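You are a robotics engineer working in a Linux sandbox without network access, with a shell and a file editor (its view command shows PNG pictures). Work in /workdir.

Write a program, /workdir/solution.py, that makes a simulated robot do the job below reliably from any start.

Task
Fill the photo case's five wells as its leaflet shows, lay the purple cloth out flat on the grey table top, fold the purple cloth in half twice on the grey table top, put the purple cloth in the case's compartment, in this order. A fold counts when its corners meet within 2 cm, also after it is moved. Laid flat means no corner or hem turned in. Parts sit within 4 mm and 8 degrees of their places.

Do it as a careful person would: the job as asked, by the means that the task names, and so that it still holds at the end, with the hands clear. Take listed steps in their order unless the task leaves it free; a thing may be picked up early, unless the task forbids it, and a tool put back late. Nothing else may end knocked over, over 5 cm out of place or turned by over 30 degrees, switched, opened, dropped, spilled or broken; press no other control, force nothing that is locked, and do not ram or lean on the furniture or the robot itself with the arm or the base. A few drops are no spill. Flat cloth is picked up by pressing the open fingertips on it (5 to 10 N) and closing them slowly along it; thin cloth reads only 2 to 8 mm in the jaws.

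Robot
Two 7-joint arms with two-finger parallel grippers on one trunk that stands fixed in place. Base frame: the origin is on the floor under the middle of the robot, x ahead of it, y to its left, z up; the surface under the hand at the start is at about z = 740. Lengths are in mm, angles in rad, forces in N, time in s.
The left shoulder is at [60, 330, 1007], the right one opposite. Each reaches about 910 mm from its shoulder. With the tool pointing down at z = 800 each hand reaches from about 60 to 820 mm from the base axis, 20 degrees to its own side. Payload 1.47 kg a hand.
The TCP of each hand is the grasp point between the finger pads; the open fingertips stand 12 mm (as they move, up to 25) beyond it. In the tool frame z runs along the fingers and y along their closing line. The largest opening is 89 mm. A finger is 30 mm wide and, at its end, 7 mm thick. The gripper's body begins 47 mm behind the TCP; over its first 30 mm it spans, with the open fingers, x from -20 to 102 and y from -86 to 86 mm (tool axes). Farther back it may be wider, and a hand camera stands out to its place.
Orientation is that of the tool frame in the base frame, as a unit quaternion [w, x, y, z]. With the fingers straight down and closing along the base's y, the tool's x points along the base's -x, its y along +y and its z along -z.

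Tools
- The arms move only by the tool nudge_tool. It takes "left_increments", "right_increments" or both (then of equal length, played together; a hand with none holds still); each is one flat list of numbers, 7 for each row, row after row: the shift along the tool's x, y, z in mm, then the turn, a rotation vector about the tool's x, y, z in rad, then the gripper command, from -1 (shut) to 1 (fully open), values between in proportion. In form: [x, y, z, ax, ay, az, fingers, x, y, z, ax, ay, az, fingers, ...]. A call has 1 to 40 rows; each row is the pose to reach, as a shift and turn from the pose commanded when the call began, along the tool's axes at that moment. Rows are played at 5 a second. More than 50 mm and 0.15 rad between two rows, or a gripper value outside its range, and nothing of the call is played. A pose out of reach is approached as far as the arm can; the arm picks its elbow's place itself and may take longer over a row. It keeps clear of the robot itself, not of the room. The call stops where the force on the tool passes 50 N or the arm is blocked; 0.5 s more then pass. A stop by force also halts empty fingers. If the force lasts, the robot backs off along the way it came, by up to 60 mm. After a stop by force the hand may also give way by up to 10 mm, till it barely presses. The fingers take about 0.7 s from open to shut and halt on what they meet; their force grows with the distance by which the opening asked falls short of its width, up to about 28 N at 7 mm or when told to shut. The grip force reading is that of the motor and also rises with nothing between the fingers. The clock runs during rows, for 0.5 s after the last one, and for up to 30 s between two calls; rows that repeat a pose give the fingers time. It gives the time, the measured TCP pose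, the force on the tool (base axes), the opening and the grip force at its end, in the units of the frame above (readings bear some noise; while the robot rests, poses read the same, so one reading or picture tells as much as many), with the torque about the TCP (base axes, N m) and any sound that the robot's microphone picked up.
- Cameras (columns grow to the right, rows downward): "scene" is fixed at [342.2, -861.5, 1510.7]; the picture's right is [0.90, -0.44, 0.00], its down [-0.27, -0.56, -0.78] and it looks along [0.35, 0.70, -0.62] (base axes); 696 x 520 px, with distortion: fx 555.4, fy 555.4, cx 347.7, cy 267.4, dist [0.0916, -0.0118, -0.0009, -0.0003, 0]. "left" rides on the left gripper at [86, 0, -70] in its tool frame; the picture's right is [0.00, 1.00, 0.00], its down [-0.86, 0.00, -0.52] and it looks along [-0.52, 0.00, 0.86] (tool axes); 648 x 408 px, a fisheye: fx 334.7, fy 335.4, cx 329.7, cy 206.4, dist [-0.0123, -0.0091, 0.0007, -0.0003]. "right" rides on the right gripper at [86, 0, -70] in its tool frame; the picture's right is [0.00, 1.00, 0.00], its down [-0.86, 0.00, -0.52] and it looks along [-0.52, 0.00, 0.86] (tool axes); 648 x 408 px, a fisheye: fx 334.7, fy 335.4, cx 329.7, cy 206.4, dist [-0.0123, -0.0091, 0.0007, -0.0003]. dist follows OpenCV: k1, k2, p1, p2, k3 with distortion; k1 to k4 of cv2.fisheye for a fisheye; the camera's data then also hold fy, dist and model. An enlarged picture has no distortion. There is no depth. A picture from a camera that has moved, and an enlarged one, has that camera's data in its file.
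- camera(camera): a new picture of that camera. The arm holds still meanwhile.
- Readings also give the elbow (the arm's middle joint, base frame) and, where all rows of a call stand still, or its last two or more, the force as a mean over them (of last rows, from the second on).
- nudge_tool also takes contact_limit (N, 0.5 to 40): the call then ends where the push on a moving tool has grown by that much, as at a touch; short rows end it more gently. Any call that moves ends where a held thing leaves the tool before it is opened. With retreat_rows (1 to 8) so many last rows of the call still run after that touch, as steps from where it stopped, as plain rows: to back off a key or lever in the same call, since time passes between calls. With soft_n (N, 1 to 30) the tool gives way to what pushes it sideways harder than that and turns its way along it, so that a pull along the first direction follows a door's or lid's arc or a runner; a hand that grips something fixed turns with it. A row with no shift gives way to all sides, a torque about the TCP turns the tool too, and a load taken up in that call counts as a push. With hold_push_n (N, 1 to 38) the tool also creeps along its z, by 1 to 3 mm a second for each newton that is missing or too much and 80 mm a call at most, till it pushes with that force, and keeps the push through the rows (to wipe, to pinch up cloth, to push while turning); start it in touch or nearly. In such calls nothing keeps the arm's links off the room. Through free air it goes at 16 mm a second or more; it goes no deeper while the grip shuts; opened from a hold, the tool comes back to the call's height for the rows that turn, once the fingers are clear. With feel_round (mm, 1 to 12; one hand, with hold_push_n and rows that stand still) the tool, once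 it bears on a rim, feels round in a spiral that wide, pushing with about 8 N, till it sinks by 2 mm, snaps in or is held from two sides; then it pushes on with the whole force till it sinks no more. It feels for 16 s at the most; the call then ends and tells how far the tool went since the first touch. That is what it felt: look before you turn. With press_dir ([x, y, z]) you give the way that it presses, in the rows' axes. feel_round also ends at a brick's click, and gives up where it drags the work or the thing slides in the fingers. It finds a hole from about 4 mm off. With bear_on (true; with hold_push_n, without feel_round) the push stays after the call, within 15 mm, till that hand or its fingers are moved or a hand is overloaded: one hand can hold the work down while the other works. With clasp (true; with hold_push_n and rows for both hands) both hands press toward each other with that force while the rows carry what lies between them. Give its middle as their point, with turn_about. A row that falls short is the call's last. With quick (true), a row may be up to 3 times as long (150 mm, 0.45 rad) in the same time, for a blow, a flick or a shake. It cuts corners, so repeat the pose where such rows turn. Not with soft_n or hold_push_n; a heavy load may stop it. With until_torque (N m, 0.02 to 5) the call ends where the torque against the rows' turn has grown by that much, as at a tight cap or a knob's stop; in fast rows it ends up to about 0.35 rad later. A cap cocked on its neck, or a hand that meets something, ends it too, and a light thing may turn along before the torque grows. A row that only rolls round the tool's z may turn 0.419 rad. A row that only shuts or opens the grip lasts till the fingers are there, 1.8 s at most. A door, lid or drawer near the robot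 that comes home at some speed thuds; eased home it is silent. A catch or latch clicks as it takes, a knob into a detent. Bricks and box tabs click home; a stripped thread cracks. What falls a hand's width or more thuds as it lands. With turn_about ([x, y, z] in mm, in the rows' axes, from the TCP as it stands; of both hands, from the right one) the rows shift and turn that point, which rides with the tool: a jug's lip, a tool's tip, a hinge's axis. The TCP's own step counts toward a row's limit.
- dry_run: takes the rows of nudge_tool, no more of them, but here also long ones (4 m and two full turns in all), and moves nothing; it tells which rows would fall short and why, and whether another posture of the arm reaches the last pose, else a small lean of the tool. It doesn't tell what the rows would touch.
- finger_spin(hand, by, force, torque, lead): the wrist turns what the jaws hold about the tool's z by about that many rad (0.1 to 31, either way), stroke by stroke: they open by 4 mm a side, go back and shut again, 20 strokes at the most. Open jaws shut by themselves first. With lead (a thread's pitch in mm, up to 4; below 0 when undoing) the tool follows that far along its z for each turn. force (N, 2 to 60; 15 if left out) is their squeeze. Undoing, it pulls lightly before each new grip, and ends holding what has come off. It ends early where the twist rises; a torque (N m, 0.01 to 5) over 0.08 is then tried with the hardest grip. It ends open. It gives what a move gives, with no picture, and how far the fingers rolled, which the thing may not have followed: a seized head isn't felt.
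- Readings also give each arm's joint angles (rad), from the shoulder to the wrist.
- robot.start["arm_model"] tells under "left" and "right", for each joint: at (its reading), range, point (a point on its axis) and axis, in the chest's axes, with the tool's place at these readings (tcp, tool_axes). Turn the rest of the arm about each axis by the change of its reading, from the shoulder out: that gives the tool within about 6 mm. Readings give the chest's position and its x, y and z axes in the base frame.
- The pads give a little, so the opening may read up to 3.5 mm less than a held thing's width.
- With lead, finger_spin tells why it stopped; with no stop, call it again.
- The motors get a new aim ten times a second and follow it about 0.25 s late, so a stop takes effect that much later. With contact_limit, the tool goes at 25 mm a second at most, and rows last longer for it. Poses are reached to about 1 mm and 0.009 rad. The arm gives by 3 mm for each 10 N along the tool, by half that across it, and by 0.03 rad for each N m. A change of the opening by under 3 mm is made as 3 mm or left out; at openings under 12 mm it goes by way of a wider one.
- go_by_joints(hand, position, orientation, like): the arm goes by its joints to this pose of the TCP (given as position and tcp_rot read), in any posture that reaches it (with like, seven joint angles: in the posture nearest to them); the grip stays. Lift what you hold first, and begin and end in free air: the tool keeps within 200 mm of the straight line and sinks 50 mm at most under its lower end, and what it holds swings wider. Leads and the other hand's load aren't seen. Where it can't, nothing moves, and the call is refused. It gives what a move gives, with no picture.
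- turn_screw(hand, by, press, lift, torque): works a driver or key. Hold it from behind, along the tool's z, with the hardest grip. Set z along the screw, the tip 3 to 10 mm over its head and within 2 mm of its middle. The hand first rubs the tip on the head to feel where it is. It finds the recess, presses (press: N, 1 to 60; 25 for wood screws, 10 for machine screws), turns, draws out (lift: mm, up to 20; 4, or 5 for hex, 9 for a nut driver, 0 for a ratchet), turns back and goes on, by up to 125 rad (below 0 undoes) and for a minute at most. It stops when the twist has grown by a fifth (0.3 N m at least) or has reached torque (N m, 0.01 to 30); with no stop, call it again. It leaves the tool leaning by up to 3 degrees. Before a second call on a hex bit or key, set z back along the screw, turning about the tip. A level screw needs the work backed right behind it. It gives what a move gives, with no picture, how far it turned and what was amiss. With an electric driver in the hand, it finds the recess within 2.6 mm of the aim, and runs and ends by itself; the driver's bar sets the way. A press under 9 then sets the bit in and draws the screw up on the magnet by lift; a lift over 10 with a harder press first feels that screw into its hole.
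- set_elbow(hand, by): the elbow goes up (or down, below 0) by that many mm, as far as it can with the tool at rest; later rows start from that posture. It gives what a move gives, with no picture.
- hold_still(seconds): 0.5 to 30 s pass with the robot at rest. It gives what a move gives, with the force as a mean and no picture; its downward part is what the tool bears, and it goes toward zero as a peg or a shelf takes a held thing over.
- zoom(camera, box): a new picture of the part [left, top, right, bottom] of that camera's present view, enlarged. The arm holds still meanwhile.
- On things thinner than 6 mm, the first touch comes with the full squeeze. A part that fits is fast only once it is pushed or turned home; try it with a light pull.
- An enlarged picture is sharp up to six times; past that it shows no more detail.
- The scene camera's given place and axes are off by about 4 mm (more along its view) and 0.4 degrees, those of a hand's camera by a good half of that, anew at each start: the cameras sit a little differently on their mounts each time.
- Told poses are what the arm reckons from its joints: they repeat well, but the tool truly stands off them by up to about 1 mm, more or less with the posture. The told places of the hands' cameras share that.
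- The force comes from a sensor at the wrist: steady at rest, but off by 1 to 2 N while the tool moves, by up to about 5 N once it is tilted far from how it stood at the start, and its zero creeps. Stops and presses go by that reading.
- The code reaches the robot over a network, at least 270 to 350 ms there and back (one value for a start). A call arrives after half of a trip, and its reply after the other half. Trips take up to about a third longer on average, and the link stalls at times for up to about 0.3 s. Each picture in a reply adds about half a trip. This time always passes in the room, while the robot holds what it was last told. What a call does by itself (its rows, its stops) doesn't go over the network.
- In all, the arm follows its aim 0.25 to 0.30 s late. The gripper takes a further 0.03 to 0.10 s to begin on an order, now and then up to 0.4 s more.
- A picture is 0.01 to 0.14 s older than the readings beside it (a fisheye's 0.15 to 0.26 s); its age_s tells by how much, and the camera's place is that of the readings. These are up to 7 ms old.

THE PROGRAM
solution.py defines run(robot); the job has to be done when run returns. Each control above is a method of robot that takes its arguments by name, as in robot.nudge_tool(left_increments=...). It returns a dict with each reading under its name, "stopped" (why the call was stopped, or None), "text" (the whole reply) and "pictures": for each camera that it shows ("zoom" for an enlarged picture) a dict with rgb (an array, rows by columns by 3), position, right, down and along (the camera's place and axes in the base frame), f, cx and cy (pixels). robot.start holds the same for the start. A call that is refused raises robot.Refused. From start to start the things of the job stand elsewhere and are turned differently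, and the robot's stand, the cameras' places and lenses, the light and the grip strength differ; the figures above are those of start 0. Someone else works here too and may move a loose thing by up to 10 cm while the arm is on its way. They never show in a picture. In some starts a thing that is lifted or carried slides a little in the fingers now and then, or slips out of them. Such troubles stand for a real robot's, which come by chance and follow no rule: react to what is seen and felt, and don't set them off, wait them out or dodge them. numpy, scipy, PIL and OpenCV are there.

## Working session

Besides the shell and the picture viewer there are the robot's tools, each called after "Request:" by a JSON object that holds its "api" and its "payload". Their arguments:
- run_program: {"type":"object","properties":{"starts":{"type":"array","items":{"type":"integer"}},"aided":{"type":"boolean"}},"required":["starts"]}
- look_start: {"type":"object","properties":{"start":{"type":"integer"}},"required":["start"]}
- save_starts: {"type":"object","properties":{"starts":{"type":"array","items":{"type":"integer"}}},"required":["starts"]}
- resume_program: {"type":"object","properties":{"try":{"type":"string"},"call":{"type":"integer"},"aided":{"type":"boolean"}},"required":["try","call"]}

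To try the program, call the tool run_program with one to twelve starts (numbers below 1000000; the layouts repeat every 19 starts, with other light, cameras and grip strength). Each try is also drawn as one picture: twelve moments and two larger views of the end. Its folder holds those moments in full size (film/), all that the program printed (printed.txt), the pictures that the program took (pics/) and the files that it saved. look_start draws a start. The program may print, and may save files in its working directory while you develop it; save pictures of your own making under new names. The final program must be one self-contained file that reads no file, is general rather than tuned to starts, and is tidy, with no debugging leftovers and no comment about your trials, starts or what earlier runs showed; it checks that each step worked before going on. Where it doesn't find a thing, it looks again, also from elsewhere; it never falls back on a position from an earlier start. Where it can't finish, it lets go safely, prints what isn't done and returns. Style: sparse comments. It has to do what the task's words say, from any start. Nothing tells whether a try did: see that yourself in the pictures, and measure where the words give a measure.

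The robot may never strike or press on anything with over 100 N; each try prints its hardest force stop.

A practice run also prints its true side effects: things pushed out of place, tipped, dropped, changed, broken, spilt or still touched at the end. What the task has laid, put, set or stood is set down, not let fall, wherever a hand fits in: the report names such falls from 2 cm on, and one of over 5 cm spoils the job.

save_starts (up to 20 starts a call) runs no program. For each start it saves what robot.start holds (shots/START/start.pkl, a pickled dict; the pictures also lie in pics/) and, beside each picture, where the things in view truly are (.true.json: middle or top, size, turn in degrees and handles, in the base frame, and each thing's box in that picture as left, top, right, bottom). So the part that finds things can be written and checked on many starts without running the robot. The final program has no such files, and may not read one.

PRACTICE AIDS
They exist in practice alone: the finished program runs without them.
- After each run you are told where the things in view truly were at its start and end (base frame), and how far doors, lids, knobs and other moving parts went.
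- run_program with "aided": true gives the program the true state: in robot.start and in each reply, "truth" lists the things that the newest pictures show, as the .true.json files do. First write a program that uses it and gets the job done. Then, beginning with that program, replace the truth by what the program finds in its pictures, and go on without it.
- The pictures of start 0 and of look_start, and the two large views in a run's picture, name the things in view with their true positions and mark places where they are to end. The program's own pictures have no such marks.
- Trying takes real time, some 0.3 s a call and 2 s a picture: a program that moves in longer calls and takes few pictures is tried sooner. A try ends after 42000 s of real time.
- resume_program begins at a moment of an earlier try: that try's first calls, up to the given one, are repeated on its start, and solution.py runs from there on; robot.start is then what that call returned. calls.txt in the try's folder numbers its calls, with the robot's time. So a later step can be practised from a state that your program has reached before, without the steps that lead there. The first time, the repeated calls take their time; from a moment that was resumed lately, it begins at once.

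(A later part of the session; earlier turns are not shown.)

View /workdir/v/a.png

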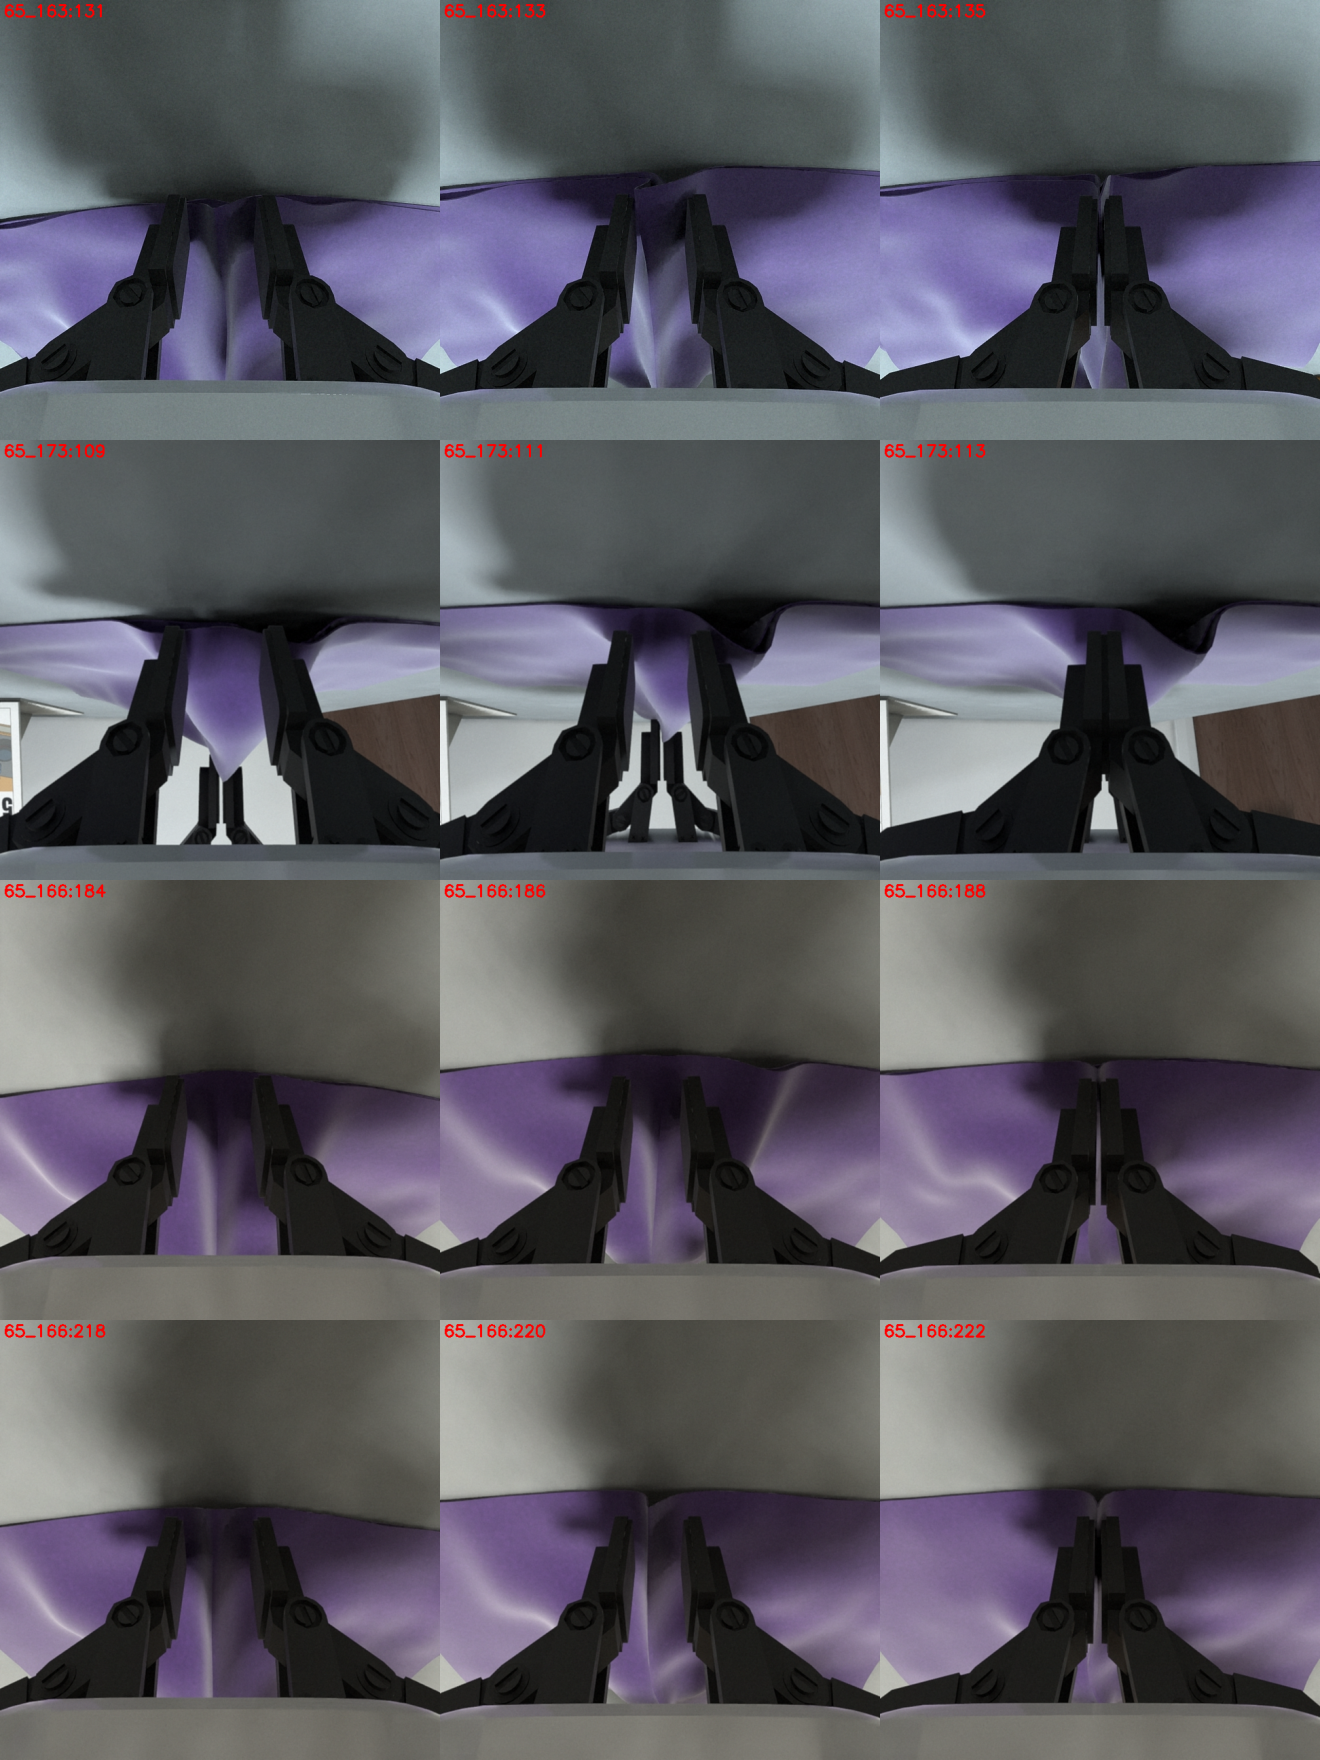

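```bash
cd /workdir; cat build.py
```

```text
"""build.py [dev]: dev = thin loader of a frozen copy with logging; else the final file"""
import sys,re,time
src=''.join(open(f'/workdir/src/{f}.py').read() for f in open('/workdir/src/ORDER').read().split())
if sys.argv[1:]:
    spy=open('/workdir/dev.py').read(); spy=spy[spy.index('class Spy'):]
    out=src+'\nimport sys,time,pickle,os,json\n'+spy
    for f in sys.argv[2:]: out+=open(f).read()
else:
    lines=[l for l in src.split('\n') if not re.match(r'\s*(say\(|Spy\.me)',l) and not l.endswith('# dev')]
    out='\n'.join(lines)
compile(out,'solution.py','exec'); open('/workdir/solution.py','w').write(out); print(len(out.split('\n')),'lines')
```

```bash
cd /workdir && cat src/motion.py; cat spy.py 2>/dev/null | head -120; ls
```

```text
# ---------------------------------------------------------------- motion

UPPER_ARM, FOREARM, WRIST = (52.5, 293.0), (77.5, 342.5), (76.0, 246.0)
TOOL_BALLS = np.array([[0, 0, 5, 18], [0, 35, -55, 30], [0, -35, -55, 30], [0, 25, -120, 42], [0, -25, -120, 42], [-35, 0, -104, 22],
                       [92, 0, -85, 24], [55, 0, -95, 22], [0, 0, -180, 55], [0, 0, -240, 55]], float)


class Posture:
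    """An arm with its elbow straight up, for one pose of the tool or a stack of them."""

    def __init__(self, hand, position, rot):
        self.shoulder, self.position, self.rot = hand.shoulder, np.asarray(position, float), rot
        upper, fore, along = np.hypot(*UPPER_ARM), np.hypot(*FOREARM), rot[..., 2]
        back = self.position - WRIST[1] * along - hand.shoulder
        hinge = unit(np.cross(UP, back))
        for _ in range(6):
            self.wrist = back + WRIST[0] * unit(np.cross(hinge, along))
            out, length = unit(at(self.wrist, 0)), np.linalg.norm(self.wrist, axis=-1)
            slope = np.arccos(self.wrist[..., 2] / length)
            lift, drop = (np.arccos(np.clip((a * a + length ** 2 - b * b) / (2 * a * length), -1, 1))
                          for a, b in ((upper, fore), (fore, upper)))
            tilt = slope + drop + np.arctan2(*FOREARM)
            self.forearm = at(out * np.sin(tilt)[..., None], np.cos(tilt))
            before, hinge = hinge, unit(np.cross(self.forearm, along))
        self.elbow = upper * at(out * np.sin(slope - lift)[..., None], np.cos(slope - lift))
        level, lean = np.cross(UP, out), slope - lift - np.arctan2(*UPPER_ARM)
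        twist = np.arctan2(dot(np.cross(level, hinge), self.forearm), dot(level, hinge))
        bend = np.arccos(np.clip(dot(self.forearm, along), -1, 1))
        self.roll = np.arctan2(-dot(hinge, rot[..., 0]), -dot(hinge, rot[..., 1]))
        self.joints = np.stack([hand.sense * np.arctan2(out[..., 1], out[..., 0]), lean, 0 * lean, tilt - lean,
                                hand.sense * twist, bend, hand.sense * self.roll], -1)
        # Radians to spare before a joint's end or a singularity.
        self.ease = np.min([2.9 - np.abs(self.roll), bend - 0.2, 2.45 - bend, 1.9 - np.abs(twist),
                            tilt - lean - 0.75, 3.12 - tilt + lean, 100 * dot(before, hinge) - 99], axis=0)

    @cached_property
    def balls(self):
        """Rows of centre and radius that cover the arm: the gripper first, the upper arm last."""
        arm = [(self.wrist - reach * self.forearm, 60) for reach in range(0, 301, 60)]
        arm += [(self.elbow * share, 75) for share in (1, 0.66, 0.33, 0)]
        return np.vstack([np.c_[self.position + TOOL_BALLS[:, :3] @ self.rot.T, TOOL_BALLS[:, 3]],
                          [np.r_[self.shoulder + centre, radius] for centre, radius in arm]])


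def ball_gap(first, second):
    return float((np.linalg.norm(first[:, None, :3] - second[:, :3], axis=2) - first[:, 3:] - second[:, 3]).min())


class Hand:
    def __init__(self, side, start):
        self.side = side
        model = start["arm_model"][side]
        self.shoulder, self.sense = np.add(model["point"][0], start["chest position"]), np.sign(model["axis"][0][2])
        self.mount, self.cast = np.zeros(6), np.zeros(3)
        self.lens = start["pictures"][side]
        self.read(start)
        self.opening = self.width

    def read(self, reply):
        w, x, y, z = reply[self.side + "_tcp_rot"]
        self.rot = Rotation.from_quat([x, y, z, w]).as_matrix()
        self.pos = np.array(reply[self.side + "_position"], float)
        self.force = np.array(reply[self.side + "_ft_force"], float)
        self.width = float(reply[self.side + "_width"])
        self.elbow = np.array(reply[self.side + "_elbow"], float) - self.shoulder
        self.joints = np.array(reply[self.side + "_joint angles"], float)
        self.roll = self.sense * self.joints[6]

    def reaches(self, position, rot, spare=0.0):
        return Posture(self, position, rot).ease > spare

    def viewpoint(self):
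        """The camera as it stands now, for aiming; it holds no present picture."""
        axes = self.rot @ turn([0, 1, 0], -CAMERA_PITCH)
        return View(dict(self.lens, position=self.pos + self.rot @ CAMERA_IN_TOOL,
                         right=axes[:, 1], down=-axes[:, 0], along=axes[:, 2]))

    def view(self, picture):
        return View(picture, (self.pos, self.rot, self.width), self.mount, self.cast)

    def yaw(self):
        return bearing(self.rot[:, 1]) - 90

    def twist(self, pose=None):
        """The yaw of a pose or of the present one, counted from the arm's own bearing and kept off the wrist's stop."""
        position, rot, *_ = pose or (self.pos, self.rot)
        return np.clip((bearing(rot[:, 1]) - 90 - bearing(position - self.shoulder)) % 360, 60, 300)

    def fingertips(self):
        return self.pos + tip_length(20) * self.rot[:, 2]

    def rest(self, pose=None):
        return self.shoulder + [310, 100 * np.sign(self.shoulder[1]), 25], tool_axes(self.twist(pose)), None

    def vantage(self, target, distance, yaw, pitch=0, off=22):
        """A pose near that yaw in which the camera sees the target, `off` degrees from the fingers' line."""
        axis = at(left_of(self.shoulder - target), 0)
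        ways = product((0, 15, -15, 30, -30, 45), range(-180, 180, 20))
        for lean, swerve in sorted(ways, key=lambda way: 3 * abs(way[0]) + abs(way[1])):
            rot = turn(axis, lean) @ tool_axes(yaw + swerve, pitch)
            posture = Posture(self, target - rot @ (CAMERA_IN_TOOL + distance * turn([0, 1, 0], -off)[:, 2]), rot)
            if posture.ease > 0 and norm(posture.wrist[:2]) > 190:
                return posture.position, rot
        raise GiveUp(f"the {self.side} hand cannot get a view of {np.round(target)}")

    def turn_between(self, roll_now, rot_from, position, rot_to):
        """Split a turn into a swing of the tool's z and the roll that stays off the wrist's stop."""
        axis = np.cross(rot_from[:, 2], rot_to[:, 2])
        swing = unit(axis) * np.arctan2(norm(axis), rot_from[:, 2] @ rot_to[:, 2])
        swung = Rotation.from_rotvec(swing).as_matrix() @ rot_from
        roll = np.arctan2(rot_to[:, 0] @ swung[:, 1], rot_to[:, 0] @ swung[:, 0])
        if abs(roll) > 0.15:
            roll += 2 * np.pi * np.round((Posture(self, position, rot_to).roll - roll_now - roll) / (2 * np.pi))
        return swing, roll, roll_now + roll


class Robot:
    """Moves and pictures in the base frame."""

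    def __init__(self, api):
        self.api = api
        self.left, self.right = self.hands = Hand("left", api.start), Hand("right", api.start)

    def note(self, reply):
        self.left.read(reply)
        self.right.read(reply)
        return reply

    def play(self, tracks, **options):
        """Play rows of (position, axes, opening) per hand; False if a call was cut short."""
        count = len(next(iter(tracks.values())))
        first = last = 0
        while last < count:
            rows, last = {hand: [] for hand in tracks}, first
            while last < min(count, first + 40):
                steps = {hand: np.r_[hand.rot.T @ (track[last][0] - hand.pos),
                                     Rotation.from_matrix(hand.rot.T @ track[last][1]).as_rotvec(),
                                     np.clip(2 * track[last][2] / MAX_OPENING - 1, -1, 1)]
                         for hand, track in tracks.items()}
                if max(norm(step[3:6]) for step in steps.values()) > 2.9:
                    break
                for hand, step in steps.items():
                    rows[hand] += np.round(step, 5).tolist()
                last += 1
            reply = self.note(self.api.nudge_tool(**{hand.side + "_increments": rows[hand] for hand in rows}, **options))
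            aims = {hand: track[last - 1] for hand, track in tracks.items()}
            for hand, aim in aims.items():
                hand.opening = aim[2]
            if reply["stopped"] or any(norm(hand.pos - aim[0]) > 16 or norm(hand.rot - aim[1]) > 0.2 for hand, aim in aims.items()):
                return False
            first = last - 1
        return True

    def rows(self, paths, speed=240.0, spin=0.72):
        """Rows that take hands together through waypoints (position, axes, opening); None keeps a value."""
        tracks = {hand: [] for hand in paths}
        state = {hand: (hand.pos, hand.rot, hand.opening, hand.roll) for hand in paths}
        for index in range(len(next(iter(paths.values())))):
            legs, count = {}, 1
            for hand, path in paths.items():
                pos, rot, opening, wrist = state[hand]
                goal = [old if new is None else new for old, new in zip(state[hand], path[index])]
                shift = np.asarray(goal[0], float) - pos
                swing, roll, wrist = hand.turn_between(wrist, rot, pos + shift, goal[1])
                legs[hand] = (pos, shift, rot, swing, roll, opening, goal[2] - opening)
                state[hand] = (pos + shift, goal[1], goal[2], wrist)
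                count = max(count, int(np.ceil(5 * max(norm(shift) / speed, np.hypot(norm(swing), roll) / spin))))
            for hand, (pos, shift, rot, swing, roll, opening, spread) in legs.items():
                for s in np.arange(1, count + 1) / count:
                    axes = Rotation.from_rotvec(swing * s).as_matrix() @ rot @ turn(UP, np.degrees(roll * s))
                    tracks[hand].append((pos + shift * s, axes, opening + spread * s))
        return tracks

    def follow(self, paths, speed=240.0, settle=1, **options):
        return self.play({hand: track + track[-1:] * settle for hand, track in self.rows(paths, speed).items()}, **options)

    def rearrange(self, goals, again=True):
        """Take hands to their goals and an idle one to rest, in the order that keeps the arms apart."""
        def nearest(paths):
            balls = [[Posture(hand, *row[:2]).balls for row in track] for hand, track in self.rows(paths).items()]
            return round(min(30, *map(ball_gap, *balls)) / 3)

        stay, goals = (None, None, None), {hand: goals.get(hand) or hand.rest() for hand in self.hands}
        orders = [{hand: [goals[hand]] for hand in self.hands}]
        orders += [{first: [goals[first], stay], second: [stay, goals[second]]} for first, second in (self.hands, self.hands[::-1])]
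        orders += [{hand: [hand.rest(), hand.rest(goals[hand]), *path] for hand, path in order.items()} for order in orders]
        if self.follow(max(orders, key=nearest)):
            return True
        say("  REARRANGE FAILED")
        for hand in 2 * self.hands:
            if again and norm(hand.pos - hand.rest()[0]) > 20:
                self.move(hand, at(hand.pos, max(hand.pos[2], TABLE_Z + 180)))
                self.swing_to(hand, *hand.rest()[:2])
        return again and self.rearrange(goals, False)

    def move(self, hand, position=None, rot=None, opening=None, **options):
        return self.follow({hand: [(position, rot, opening)]}, **options)

    def travel(self, hand, position, rot, opening=None, floor=TABLE_Z + 130):
        """Go there by way of a height at which the hand clears what is on the table."""
        path = [(at(hand.pos, floor), None, None)] if hand.pos[2] < floor - 1 else []
        if position[2] < floor:
            path.append((at(position, floor), rot, opening))
        return self.follow({hand: path + [(position, rot, opening)]})

    def swing_to(self, hand, position, rot):
        """Go by the joints to that pose with the elbow up, if there is a way."""
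        x, y, z, w = Rotation.from_matrix(rot).as_quat()
        with suppress(self.api.Refused):
            self.note(self.api.go_by_joints(hand=hand.side, position=position.tolist(), orientation=[w, x, y, z],
                                            like=Posture(hand, position, rot).joints.tolist()))

    def untangle(self, hand):
        """In free air, bring an elbow that has drifted round back to the top."""
        upright = Posture(hand, hand.pos, hand.rot)
        with suppress(self.api.Refused):
            if norm(hand.elbow - upright.elbow) > 80:
                self.note(self.api.set_elbow(hand=hand.side, by=float(max(upright.elbow[2] - hand.elbow[2], 10))))
        if norm(hand.elbow - upright.elbow) > 110 or abs(hand.joints[2]) > 1.0:
            self.swing_to(hand, upright.position, upright.rot)

    def grip(self, hands, opening, rows=1, settle=1, **options):
        """Open or shut; of jaws held aslant the lower finger stays in its place."""
        tracks = {}
        for hand in hands:
            widths = np.interp(range(1, rows + settle + 1), (0, rows), (hand.opening, opening))
            tracks[hand] = [(hand.pos + upper_side(hand.rot) * (max(width, 4) - max(hand.opening, 4)) / 2, hand.rot, width)
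                            for width in widths]
        return self.play(tracks, **options)

    def look(self, hand, bare=False):
        """A wide picture; unless bare, the gripper is masked in it."""
        picture = self.api.camera(camera=hand.side)["pictures"][hand.side]
        return View(picture, cast=hand.cast) if bare else hand.view(picture)

    def zoom(self, hand, centre, radius):
        """An enlarged picture of the ball of that radius round `centre`."""
        aim = hand.viewpoint()
        pixels, size = aim.project(centre + radius * heading(np.arange(0, 360, 45)) @ aim.axes[:, :2].T), aim.size
        low = np.clip(pixels.min(0), 0, size - 40)
        box = np.r_[low, np.clip(pixels.max(0), low + 39, size - 1)]
        picture = self.api.zoom(camera=hand.side, box=np.round(box).tolist())["pictures"]["zoom"]
        return hand.view(picture)
brief.py
build.py
corners.py
crop.py
dev.py
ed.py
exp.py
fake.py
fk.sh
flats.py
folds.py
grid.py
last.py
lay.py
lg.py
ll
lx
mkset.py
pics
pk.py
runs
seq.py
sheet.py
shots
show.py
solution.py
src
start0
story.py
surveys.py
t1.py
t2.py
t3.py
t4.py
t5.py
t6.py
t7.py
t8.py
t9.py
truth.py
v
zs
```

```bash
cd /workdir && sed -n '/class Spy/,$p' dev.py; for s in 88 89 91 93; do awk '/^\[/{l=$0} /PHASE|END/{match(l,/real=[0-9.\/]*/); print substr(l,1,12), substr(l,RSTART,RLENGTH), $0}' runs/053_start$s/log.txt | head -n 12; done; for s in 164 167 168 172; do awk '/^\[/{l=$0} /PHASE|END/{match(l,/real=[0-9.\/]*/); print substr(l,1,12), substr(l,RSTART,RLENGTH), $0}' runs/065_start$s/log.txt | head -n 12; done
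```

```text
class Spy:
    """logs calls; keeps the truth if there is one"""
    def __init__(s,api):
        Spy.me=s; s._a=api; s.start=dict(api.start); s.Refused=api.Refused; s.n=0; s.truth={}; s.pics=[]; s.state=s.start
        s.no=int(os.getcwd().split('start')[-1]); s0=f'/workdir/v/start{s.no}.pkl'
        if s.start.get('t')==0: pickle.dump(s.start,open(s0,'wb'))
        else:
            s0=pickle.load(open(s0,'rb')); s.start['arm_model']=s0['arm_model']; s.start['pictures']=s0['pictures']
        s.log=open('log.txt','w',buffering=1); s._t(s.start); s.t0=time.time()
        if 'left_position' not in s.start: s.start.update({k:v for k,v in s.hold_still(seconds=0.5).items() if k!='pictures'})
    def _t(s,r):
        for t in r.get('truth') or []: s.truth[t['name']]=t
    def say(s,*a): print(*a,file=s.log)
    def __getattr__(s,name):
        def call(**kw):
            if time.time()-s.t0>getattr(Spy,'cap',9e9): Spy.cap=9e9; raise GiveUp('CAP')
            t=time.time(); r=getattr(s._a,name)(**kw); s.n+=1; s._t(r)
            opts={k:(len(v)//7 if k.endswith('increments') else np.round(v).tolist() if k=='box' else v) for k,v in kw.items()}
            line=f"[{s.n}] {name} {opts} real={time.time()-t:.1f}/{time.time()-s.t0:.0f}".replace('_increments','').replace("'",'').replace('nudge_tool ','')
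            if 'left_position' in r:
                s.state=r
                line+=f" t={r['t']}"
                for h in ('left','right'):
                    if h+'_increments' in kw or kw.get('hand')==h: line+=f" {h[0].upper()}{r[h+'_position']} F{r[h+'_ft_force']} w{r[h+'_width']} q{np.round(r[h+'_joint angles'],1).tolist()}".replace(', ',',')
                extra=[l for l in r['text'].split('\n') if not l.startswith(('left_','right_','t:','chest','left joints','right joints'))]
                if extra: line+=' !! '+str(extra)[:170]
            elif name=='dry_run': line+=r['text']
            for c,p in r.get('pictures',{}).items():
                side=kw.get('camera'); q=dict(p); q['rgb']=cv2.imencode('.png',p['rgb'])[1]
                q.update(n=s.n,side=side,truth=dict(s.truth),tool=[s.state.get(f'{side}_{k}') for k in ('position','tcp_rot','width')])
                os.makedirs('pk',exist_ok=True); pickle.dump(q,open(f'pk/{s.n:03d}.pkl','wb'))
            s.say(line)
            return r
        return call
    def cloth(s):
        t=s.truth.get('purple cloth')
        if t: s.say('   true',np.int32(t['own_corners']).tolist(),t['lies_open'],t['top_z'],'d',[round(norm(np.subtract(t['own_corners'][i],t['own_corners'][j]))) for i,j in ((0,1),(1,2),(2,3),(3,0),(0,2),(1,3))]); return np.array(t['own_corners'])
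def cam_pose(cam_at,yaw,pitch):
    R=tool_axes(yaw,pitch); return np.array(cam_at,float)-R@CAMERA_IN_TOOL,R
def load(f):
    q=pickle.load(open(f,'rb')); q['rgb']=cv2.imdecode(q['rgb'],1); tool=None
    if q['tool'][0] is not None:
        w,x,y,z=q['tool'][1]; tool=(np.array(q['tool'][0]),Rotation.from_quat([x,y,z,w]).as_matrix(),q['tool'][2])
    v=View(q,tool); v.truth=q['truth']; v.side=q['side']; v.n=q['n']; v.width=q['tool'][2]; return v

def say(*a): print(*[np.round(x,1).tolist() if isinstance(x,(np.ndarray,float)) else x for x in a],file=Spy.me.log if hasattr(Spy,'me') else sys.stdout)
class TrueRoom:
    def __init__(s,x):
        sys.path.insert(0,'/workdir'); T={}
        for c in ['scene','left','right']:
            for t in json.load(open(f'/workdir/shots/{x.no%19}/pics/000_{c}.true.json'))['things']: T[t['name']]=t
        s.table=Box(T['grey table top']['top'],0,787,910); c=T['orange photo case']; s.case=Box(c['centre'],c['yaw']+90,336,216,766); s.cloth=np.array(T['purple cloth']['centre'][:2])
import glob
def views(d): return [load(f) for f in sorted(glob.glob(d+'/pk/*.pkl'))]
[174] zoom { real=1.3/535 PHASE lay the cloth flat
[294] zoom { real=2.2/1761 PHASE fold the cloth
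[310] zoom { real=1.6/1928 PHASE fold the cloth again
[328] zoom { real=2.0/2183 PHASE again
[407] zoom { real=1.6/3265 PHASE fold the cloth
[424] zoom { real=1.5/3446 PHASE fold the cloth again
[441] zoom { real=2.5/3787 PHASE put the cloth in the compartment
[469] camera real=1.5/3965 PHASE check
[480] zoom { real=2.0/4002 PHASE again
[567] {left: real=3.0/5577 END 5 1461.2
[177] zoom { real=1.5/520 PHASE lay the cloth flat
[247] zoom { real=1.7/1347 PHASE fold the cloth
[263] zoom { real=2.2/1560 PHASE fold the cloth again
[284] zoom { real=1.9/1910 PHASE put the cloth in the compartment
[310] camera real=1.5/2073 PHASE check
[315] zoom { real=1.8/2089 PHASE again
[407] zoom { real=1.7/3228 PHASE fold the cloth
[423] zoom { real=1.6/3449 PHASE fold the cloth again
[444] zoom { real=2.0/3797 PHASE put the cloth in the compartment
[468] camera real=1.5/3951 PHASE again
[580] {left: real=3.7/5521 END 5 1504.7
[136] zoom { real=1.3/377 PHASE lay the cloth flat
[284] zoom { real=1.5/2269 PHASE fold the cloth
[301] zoom { real=1.6/2448 PHASE fold the cloth again
[321] zoom { real=1.4/2741 PHASE again
[411] zoom { real=1.4/3650 PHASE fold the cloth
[427] zoom { real=1.6/3831 PHASE fold the cloth again
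[446] zoom { real=2.1/4132 PHASE put the cloth in the compartment
[472] {left: real=3.8/4314 END 4 1145.7
[146] zoom { real=1.6/458 PHASE lay the cloth flat
[244] zoom { real=1.6/1828 PHASE fold the cloth
[261] zoom { real=1.8/2007 PHASE fold the cloth again
[280] zoom { real=1.8/2216 PHASE again
[362] zoom { real=1.9/3301 PHASE fold the cloth
[378] zoom { real=1.4/3475 PHASE fold the cloth again
[397] zoom { real=2.1/3737 PHASE put the cloth in the compartment
[422] {left: real=3.2/3904 END 4 1026.4
[89] camera  real=1.1/1093 PHASE fold the cloth
[104] zoom { real=1.2/1257 PHASE fold the cloth again
[148] zoom { real=1.3/2282 PHASE put the cloth in the compartment
[171] {left: real=2.6/2459 END 5 492.2
[133] camera real=1.1/1673 PHASE fold the cloth
[149] zoom { real=1.3/1858 PHASE fold the cloth again
[198] zoom { real=1.1/2994 PHASE put the cloth in the compartment
[221] {left: real=2.8/3139 END 5 656.3
[65] camera  real=1.1/896 PHASE fold the cloth
[81] zoom {c real=1.3/1067 PHASE fold the cloth again
[130] zoom { real=1.1/2152 PHASE again
[243] {left: real=3.2/3877 END 1 753.5
[64] camera  real=1.5/668 PHASE fold the cloth
[80] zoom {c real=1.2/840 PHASE fold the cloth again
[120] zoom { real=1.1/1772 PHASE put the cloth in the compartment
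[142] {left: real=2.6/1949 END 5 412.0
```

```bash
cd /workdir && cat story.py; python3 story.py 'runs/065*' | cut -c1-600; python3 surveys.py '065_start165' 300 2>&1 | tail -n 3
```

```text
"""one line per survey: story.py GLOB"""
import re,glob,sys,numpy as np
for d in sorted(glob.glob('runs/'+sys.argv[1])):
    print('==',d); act=''; n=t=0; T=open(d+'/log.txt').read().split('\n'); out=[]
    for i,l in enumerate(T):
        m=re.match(r'\[(\d+)\].*real=[\d.]+/(\d+)',l)
        if m: n,t=int(m[1]),int(m[2])//60
        if 'left the tool' in l or 'leaves the tool' in l: act+='!slip'
        if l.startswith('  neat'): act+=l.split()[1][0]+l.split()[2]+'°'
        if l.startswith('  span'): act+='(%d)'%float(l.split()[1])
        if l.startswith('  tidy'): act+='T'+l.split()[1]
        if l.startswith('  iron '): act+='i' if 'True' in l else 'x'
        if l.startswith('  diagonals'): act+='d'
        if l.startswith('  BITE'): act+=' '.join(l.split()[1:4])
        if l.startswith('  PIC'): act+='<'+' '.join(l.split()[1:])+'>'
        if l.startswith('  snag'): act+='!snag'
        if 'REARRANGE' in l: act+='!RE'
        if l.startswith('PHASE'): act+={'PHASE fold the cloth':'F1','PHASE fold the cloth again':'F2','PHASE again':'AGAIN','PHASE smooth':'F1s'}.get(l,'STOW' if 'put' in l else '')
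        if l.startswith(('  pinched','  lifted','  scooped','  crease')) and act.startswith(('F2','STOW','T')) or l.startswith('  w ') and act.startswith('F2'): act+=l.split(None,1)[1].replace(' ','')
        if l.startswith(('SUCCESS','STOPPED')): out.append(l)
        if l.startswith('survey'):
            sh=float(l.split(']')[1].split()[0]); c=T[i+1]; C=np.array(eval(c[8:c.index(']]')+2])); D=eval(c[c.index(' d ')+3:])
            s=f'{n}/{t}m {act} {sh:.0f}'
            if sh>85: s+=' z'+','.join(str(z-741) for z in C[:,2])+f' {D[4]},{D[5]}'
            elif act.startswith('F1'): s+=f' pairs{sorted(D)[:2]}'
            elif act.startswith(('F2','STOW','T')): s+=f' max{max(D)}'
            out.append(s); act=''
    print(' | '.join(out))
```

```bash
cd /workdir && python3 story.py '065*' | cut -c1-900; python3 surveys.py '065_start165' 330
```

```text
== runs/065_start163
6/0m  25 | 23/5m s0°!slip(189) 39 | 38/10m s0°(242) 67 | 54/14m s105°(254) 97 z-23,0,0,0 476,408 | 67/16m s180°!slip 96 z-22,0,0,0 473,402 | 83/20m s0°(296) 100 z0,6,0,0 485,428 | 97/23m s0° 102 z0,0,0,0 489,477 | 100/23m  102 z0,0,0,0 489,477 | 104/23m d 102 z0,0,0,0 489,477 | 122/26m F1 51 pairs[5, 19] | 146/31m F22.0[2.4,2.0]135 44 max331 | 158/32m  50 | 175/37m AGAINd0°(306) 40 | 194/41m s180°(314) 51 | 209/45m d0°(297) 54 | 226/49m s0°(313) 54 | 244/54m s0°(324) 53 | 260/59m d0°(320) 47 | STOPPED CAP
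== runs/065_start164
6/0m  22 | 23/7m s0°(215) 60 | 39/11m s180°(254) 83 | 54/14m s0°(295) 97 z0,0,0,0 484,479 | 69/17m s180° 100 z0,0,0,0 487,480 | 72/17m  100 z0,0,0,0 487,480 | 83/18m d 100 z0,0,0,0 478,491 | 86/18m  100 z0,0,0,0 478,491 | 104/20m F1 51 pairs[6, 9] | 148/38m F25.9[3.1,2.7]116[3.1,2.7][2.7,2.7] 25 max21 | 167/40m STOW[3.5] 25 max9 | SUCCESS
== runs/065_start165
6/0m  22 | 25/6m s345°(283) 72 | 40/10m s105°(283) 98 z0,0,0,0 484,407 | 58/13m s165° 99 z0,0,0,14 479,414 | 74/16m s330°(269) 100 z0,0,0,13 489,417 | 90/19m s165° 101 z0,0,0,10 491,441 | 105/22m s330°(302) 100 z0,0,0,10 491,418 | 119/25m s165° 101 z0,0,0,10 490,435 | 134/28m s330°(303) 100 z0,0,0,10 489,430 | 149/31m O315° 91 z2,21,1,26 455,410 | 164/35m s165°(311) 102 z3,5,5,0 489,472 | 180/38m s330° 92 z4,5,0,19 448,431 | 194/40m s165° 98 z1,7,4,0 477,460 | 210/44m s330° 91 z5,8,3,23 447,430 | 224/47m s165° 99 z14,4,9,0 466,462 | 238/50m s330° 91 z11,6,1,22 440,427 | 253/53m s165°(310) 99 z7,2,10,0 474,463 | 264/55m O150° 96 z2,3,13,0 472,437 | 279/59m s330°(323) 91 z0,4,0,22 445,423 | 293/61m s165° 99 z9,6,3,0 484,459 | STOPPED CAP
== runs/065_start166
6/0m  22 | 23/6m s0°(195) 60 | 40/10m s165°(209) 77 | 57/14m s0°(248) 91 z0,0,4,6 461,427 | 73/18m s105°(290) 98 z0,1,6,4 459,473 | 90/22m s0°(290) 94 z0,13,11,6 449,463 | 105/25m s165° 99 z0,18,16,7 471,465 | 121/28m s0°(304) 98 z2,1,16,3 469,472 | 137/31m s165° 100 z1,14,6,7 478,470 | 152/34m s0° 101 z2,11,2,0 485,472 | 155/35m  101 z2,11,2,0 485,472 | 159/35m d 100 z2,11,2,0 485,472 | 175/39m F1 51 pairs[2, 5] | 199/43m F22.4[1.5,2.4]188 47 max344 | 211/44m  50 | 255/59m F22.4[2.8,2.4]222[2.8,2.4][2.4,2.4] 26 max28 | STOPPED CAP
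== runs/065_start167
6/0m  26 | 23/7m s345°(171) 58 | 38/11m s165°(205) 80 | 54/14m s345° 99 z0,0,7,0 481,474 | 68/17m s165° 100 z14,0,4,0 476,474 | 82/20m s345° 97 z2,0,6,0 481,470 | 98/23m s165° 100 z15,0,4,0 482,476 | 112/26m s345° 100 z13,0,5,0 484,477 | 115/26m  100 z13,0,5,0 484,477 | 126/27m d 101 z11,0,4,0 475,492 | 129/27m  100 z11,0,4,0 475,492 | 149/30m F1 51 pairs[5, 7] | 198/49m F24.4[3.6,3.9]162[3.6,3.9][2.9,2.9] 26 max18 | 217/52m STOW[3.6] 26 max13 | SUCCESS
== runs/065_start168
6/0m  21 | 23/7m s0°(150) 50 | 38/11m s0°(261) 76 | 54/14m s180° 101 z0,1,13,0 475,474 | 58/14m  101 z0,1,13,0 475,474 | 62/14m d 101 z0,1,13,0 475,474 | 81/17m F1 52 pairs[3, 7] | 130/35m F25.3[3.1,2.8]94[3.1,2.8][2.8,2.8] 27 max15 | 146/38m AGAIN 40 | 163/44m s0°(167) 56 | 181/48m s0°(298) 54 | 199/52m s0°(309) 55 | 215/56m d0°(320) 65 | 227/58m s180° 60 | STOPPED CAP
== runs/065_start169
6/0m  22 | 22/7m s0°(298) 80 | 37/9m s180°!slip 81 | 53/12m s180°(312) 95 z0,0,0,0 478,446 | 68/15m s0°(297) 99 z0,0,0,0 473,474 | 87/18m s0° 100 z0,0,0,0 483,478 | 91/18m  100 z0,0,0,0 483,478 | 100/19m d 100 z0,0,0,0 483,478 | 119/22m F1 51 pairs[4, 5] | 170/41m F22.6[3.3,2.6]131[3.3,2.6][2.6,2.6] 25 max55 | 188/43m STOW[5.0] 26 max18 | SUCCESS
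== runs/065_start170
6/0m  23 | 22/5m s0°(295) 75 | 37/9m s90°(234) 91 z0,0,0,2 467,437 | 51/11m s180° 98 z0,0,3,-3 486,451 | 66/14m s0°(300) 99 z0,4,6,0 481,449 | 82/17m s0°(280) 100 z1,0,7,0 485,446 | 98/21m s0°(307) 99 z0,0,4,0 477,474 | 114/24m s0° 100 z2,0,2,0 476,482 | 117/24m  100 z2,0,2,0 476,482 | 121/24m d 100 z2,0,2,0 476,482 | 136/27m F1 51 pairs[2, 18] | 179/44m F24.8[3.6,4.8]148[3.6,4.8][3.6,4.4] 25 max20 | 196/46m STOW[3.6] 26 max8 | SUCCESS
== runs/065_start171
6/0m  24 | 23/7m s0°(149) 49 | 38/11m s105°(205) 85 | 53/14m s180° 89 z0,0,7,17 440,386 | 68/17m s0°(286) 99 z0,1,0,7 488,428 | 83/20m s180° 100 z0,0,-1,1 488,427 | 98/23m s0°(275) 90 z21,0,0,4 451,433 | 113/26m s180° 100 z0,0,-1,0 486,432 | 128/30m s0°(276) 91 z22,0,0,1 453,439 | 143/33m s180° 99 z0,0,-2,-1 486,429 | 158/37m s0°(278) 100 z0,0,0,0 485,470 | 172/40m O0° 91 z0,18,8,1 448,436 | 187/43m s180° 95 z10,4,0,18 466,464 | 202/47m s0°(298) 99 z4,8,7,10 484,472 | 205/47m  99 z4,8,7,10 484,472 | 216/48m d 97 z5,9,6,14 469,480 | 219/48m  97 z5,9,6,14 469,480 | 236/51m F1 49 pairs[16, 31] | 256/57m F23.2[4.0,2.8]247[4.0,2.8] 25 max28 | 276/59m STOW[3.2] 26 max21 | SUCCESS
== runs/065_start172
6/0m  22 | 22/6m s0°(306) 73 | 38/9m s180°(308) 100 z0,8,-1,0 488,462 | 41/9m  100 z0,8,-1,0 488,462 | 53/10m d 101 z0,5,0,-2 479,483 | 61/11m  101 z0,5,0,-2 479,483 | 80/14m F1 51 pairs[4, 4] | 120/29m F26.0[5.6,2.8]92[5.6,2.8][5.2,3.2] 25 max10 | 138/32m STOW[3.2] 26 max8 | SUCCESS
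== runs/065_start173
7/0m  30 | 24/6m s0°(297) 78 | 38/10m s180° 98 z0,0,0,0 489,439 | 54/13m s0°(309) 98 z2,0,0,0 483,470 | 69/16m s180° 102 z0,0,0,0 491,470 | 72/16m  102 z0,0,0,0 491,470 | 83/16m d 101 z0,0,0,2 480,487 | 86/16m  102 z0,0,0,2 480,487 | 101/19m F1 51 pairs[4, 4] | 125/24m F22.0[0.0,2.0]113 46 max344 | 136/25m  49 | 151/28m AGAINd180°(303) 88 z0,0,0,0 429,421 | 167/32m s0°(302) 97 z0,4,0,4 488,444 | 182/35m s180° 94 z0,0,9,0 446,441 | 198/39m s0°(306) 98 z0,6,0,4 489,441 | 212/42m s180° 94 z0,0,0,20 481,447 | 227/45m s0° 102 z0,2,0,0 486,463 | 238/46m d 102 z0,0,0,0 478,482 | 241/46m  102 z0,0,0,0 478,482 | 259/50m F1 52 pairs[6, 18] | 280/57m F26.0[3.2,2.7]271[3.2,2.7] 26 max30 | 297/60m STOW[3.6] 26 max9 | SUCCESS
== runs/065_start175
6/0m  22 | 25/7m s345°(247) 58 | 41/11m s105°(217) 79 | 60/15m s165°(297) 99 z0,7,0,0 481,467 | 69/15m  99 z0,7,0,0 481,467 | 81/16m d 98 z0,6,0,0 469,485 | 89/16m  99 z0,6,0,0 469,485 | 107/19m F1 50 pairs[6, 8] | 159/39m F25.1[2.7,2.4]119[2.7,2.4][2.4,2.4] 26 max23 | 180/42m STOW[5.1] 26 max19 | 198/46m AGAIN 34 | 214/52m s105°(328) 60 | 229/56m s345°(300) 94 z1,1,7,0 482,406 | 244/59m s165°(297) 83 | STOPPED CAP
```

View /workdir/v/a.png

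```text
read_image /workdir/v/a.png failed: ret.returncode=1, ret.stderr=b'convert: the picture is 6600x330 pixels; each side may be at most 4096\n'
```

```bash
cd /workdir && cat grid.py; python3 grid.py 5; python3 -c "
import cv2; print(cv2.imread('v/a.png').shape)"
```

```text
"""grid.py cols: re-tile v/a.png (one row of square tiles) into several rows"""
import cv2,sys,numpy as np
im=cv2.imread('v/a.png'); S=int(sys.argv[2]) if len(sys.argv)>2 else min(im.shape[:2]); c=int(sys.argv[1])
T=[im[y:y+S,x:x+S] for y in range(0,im.shape[0],S) for x in range(0,im.shape[1],S)]; T=[t for t in T if t.any()]
T+=[0*T[0]]*(-len(T)%c); cv2.imwrite('v/a.png',np.vstack([np.hstack(T[i:i+c]) for i in range(0,len(T),c)]))
(1320, 1650, 3)
```

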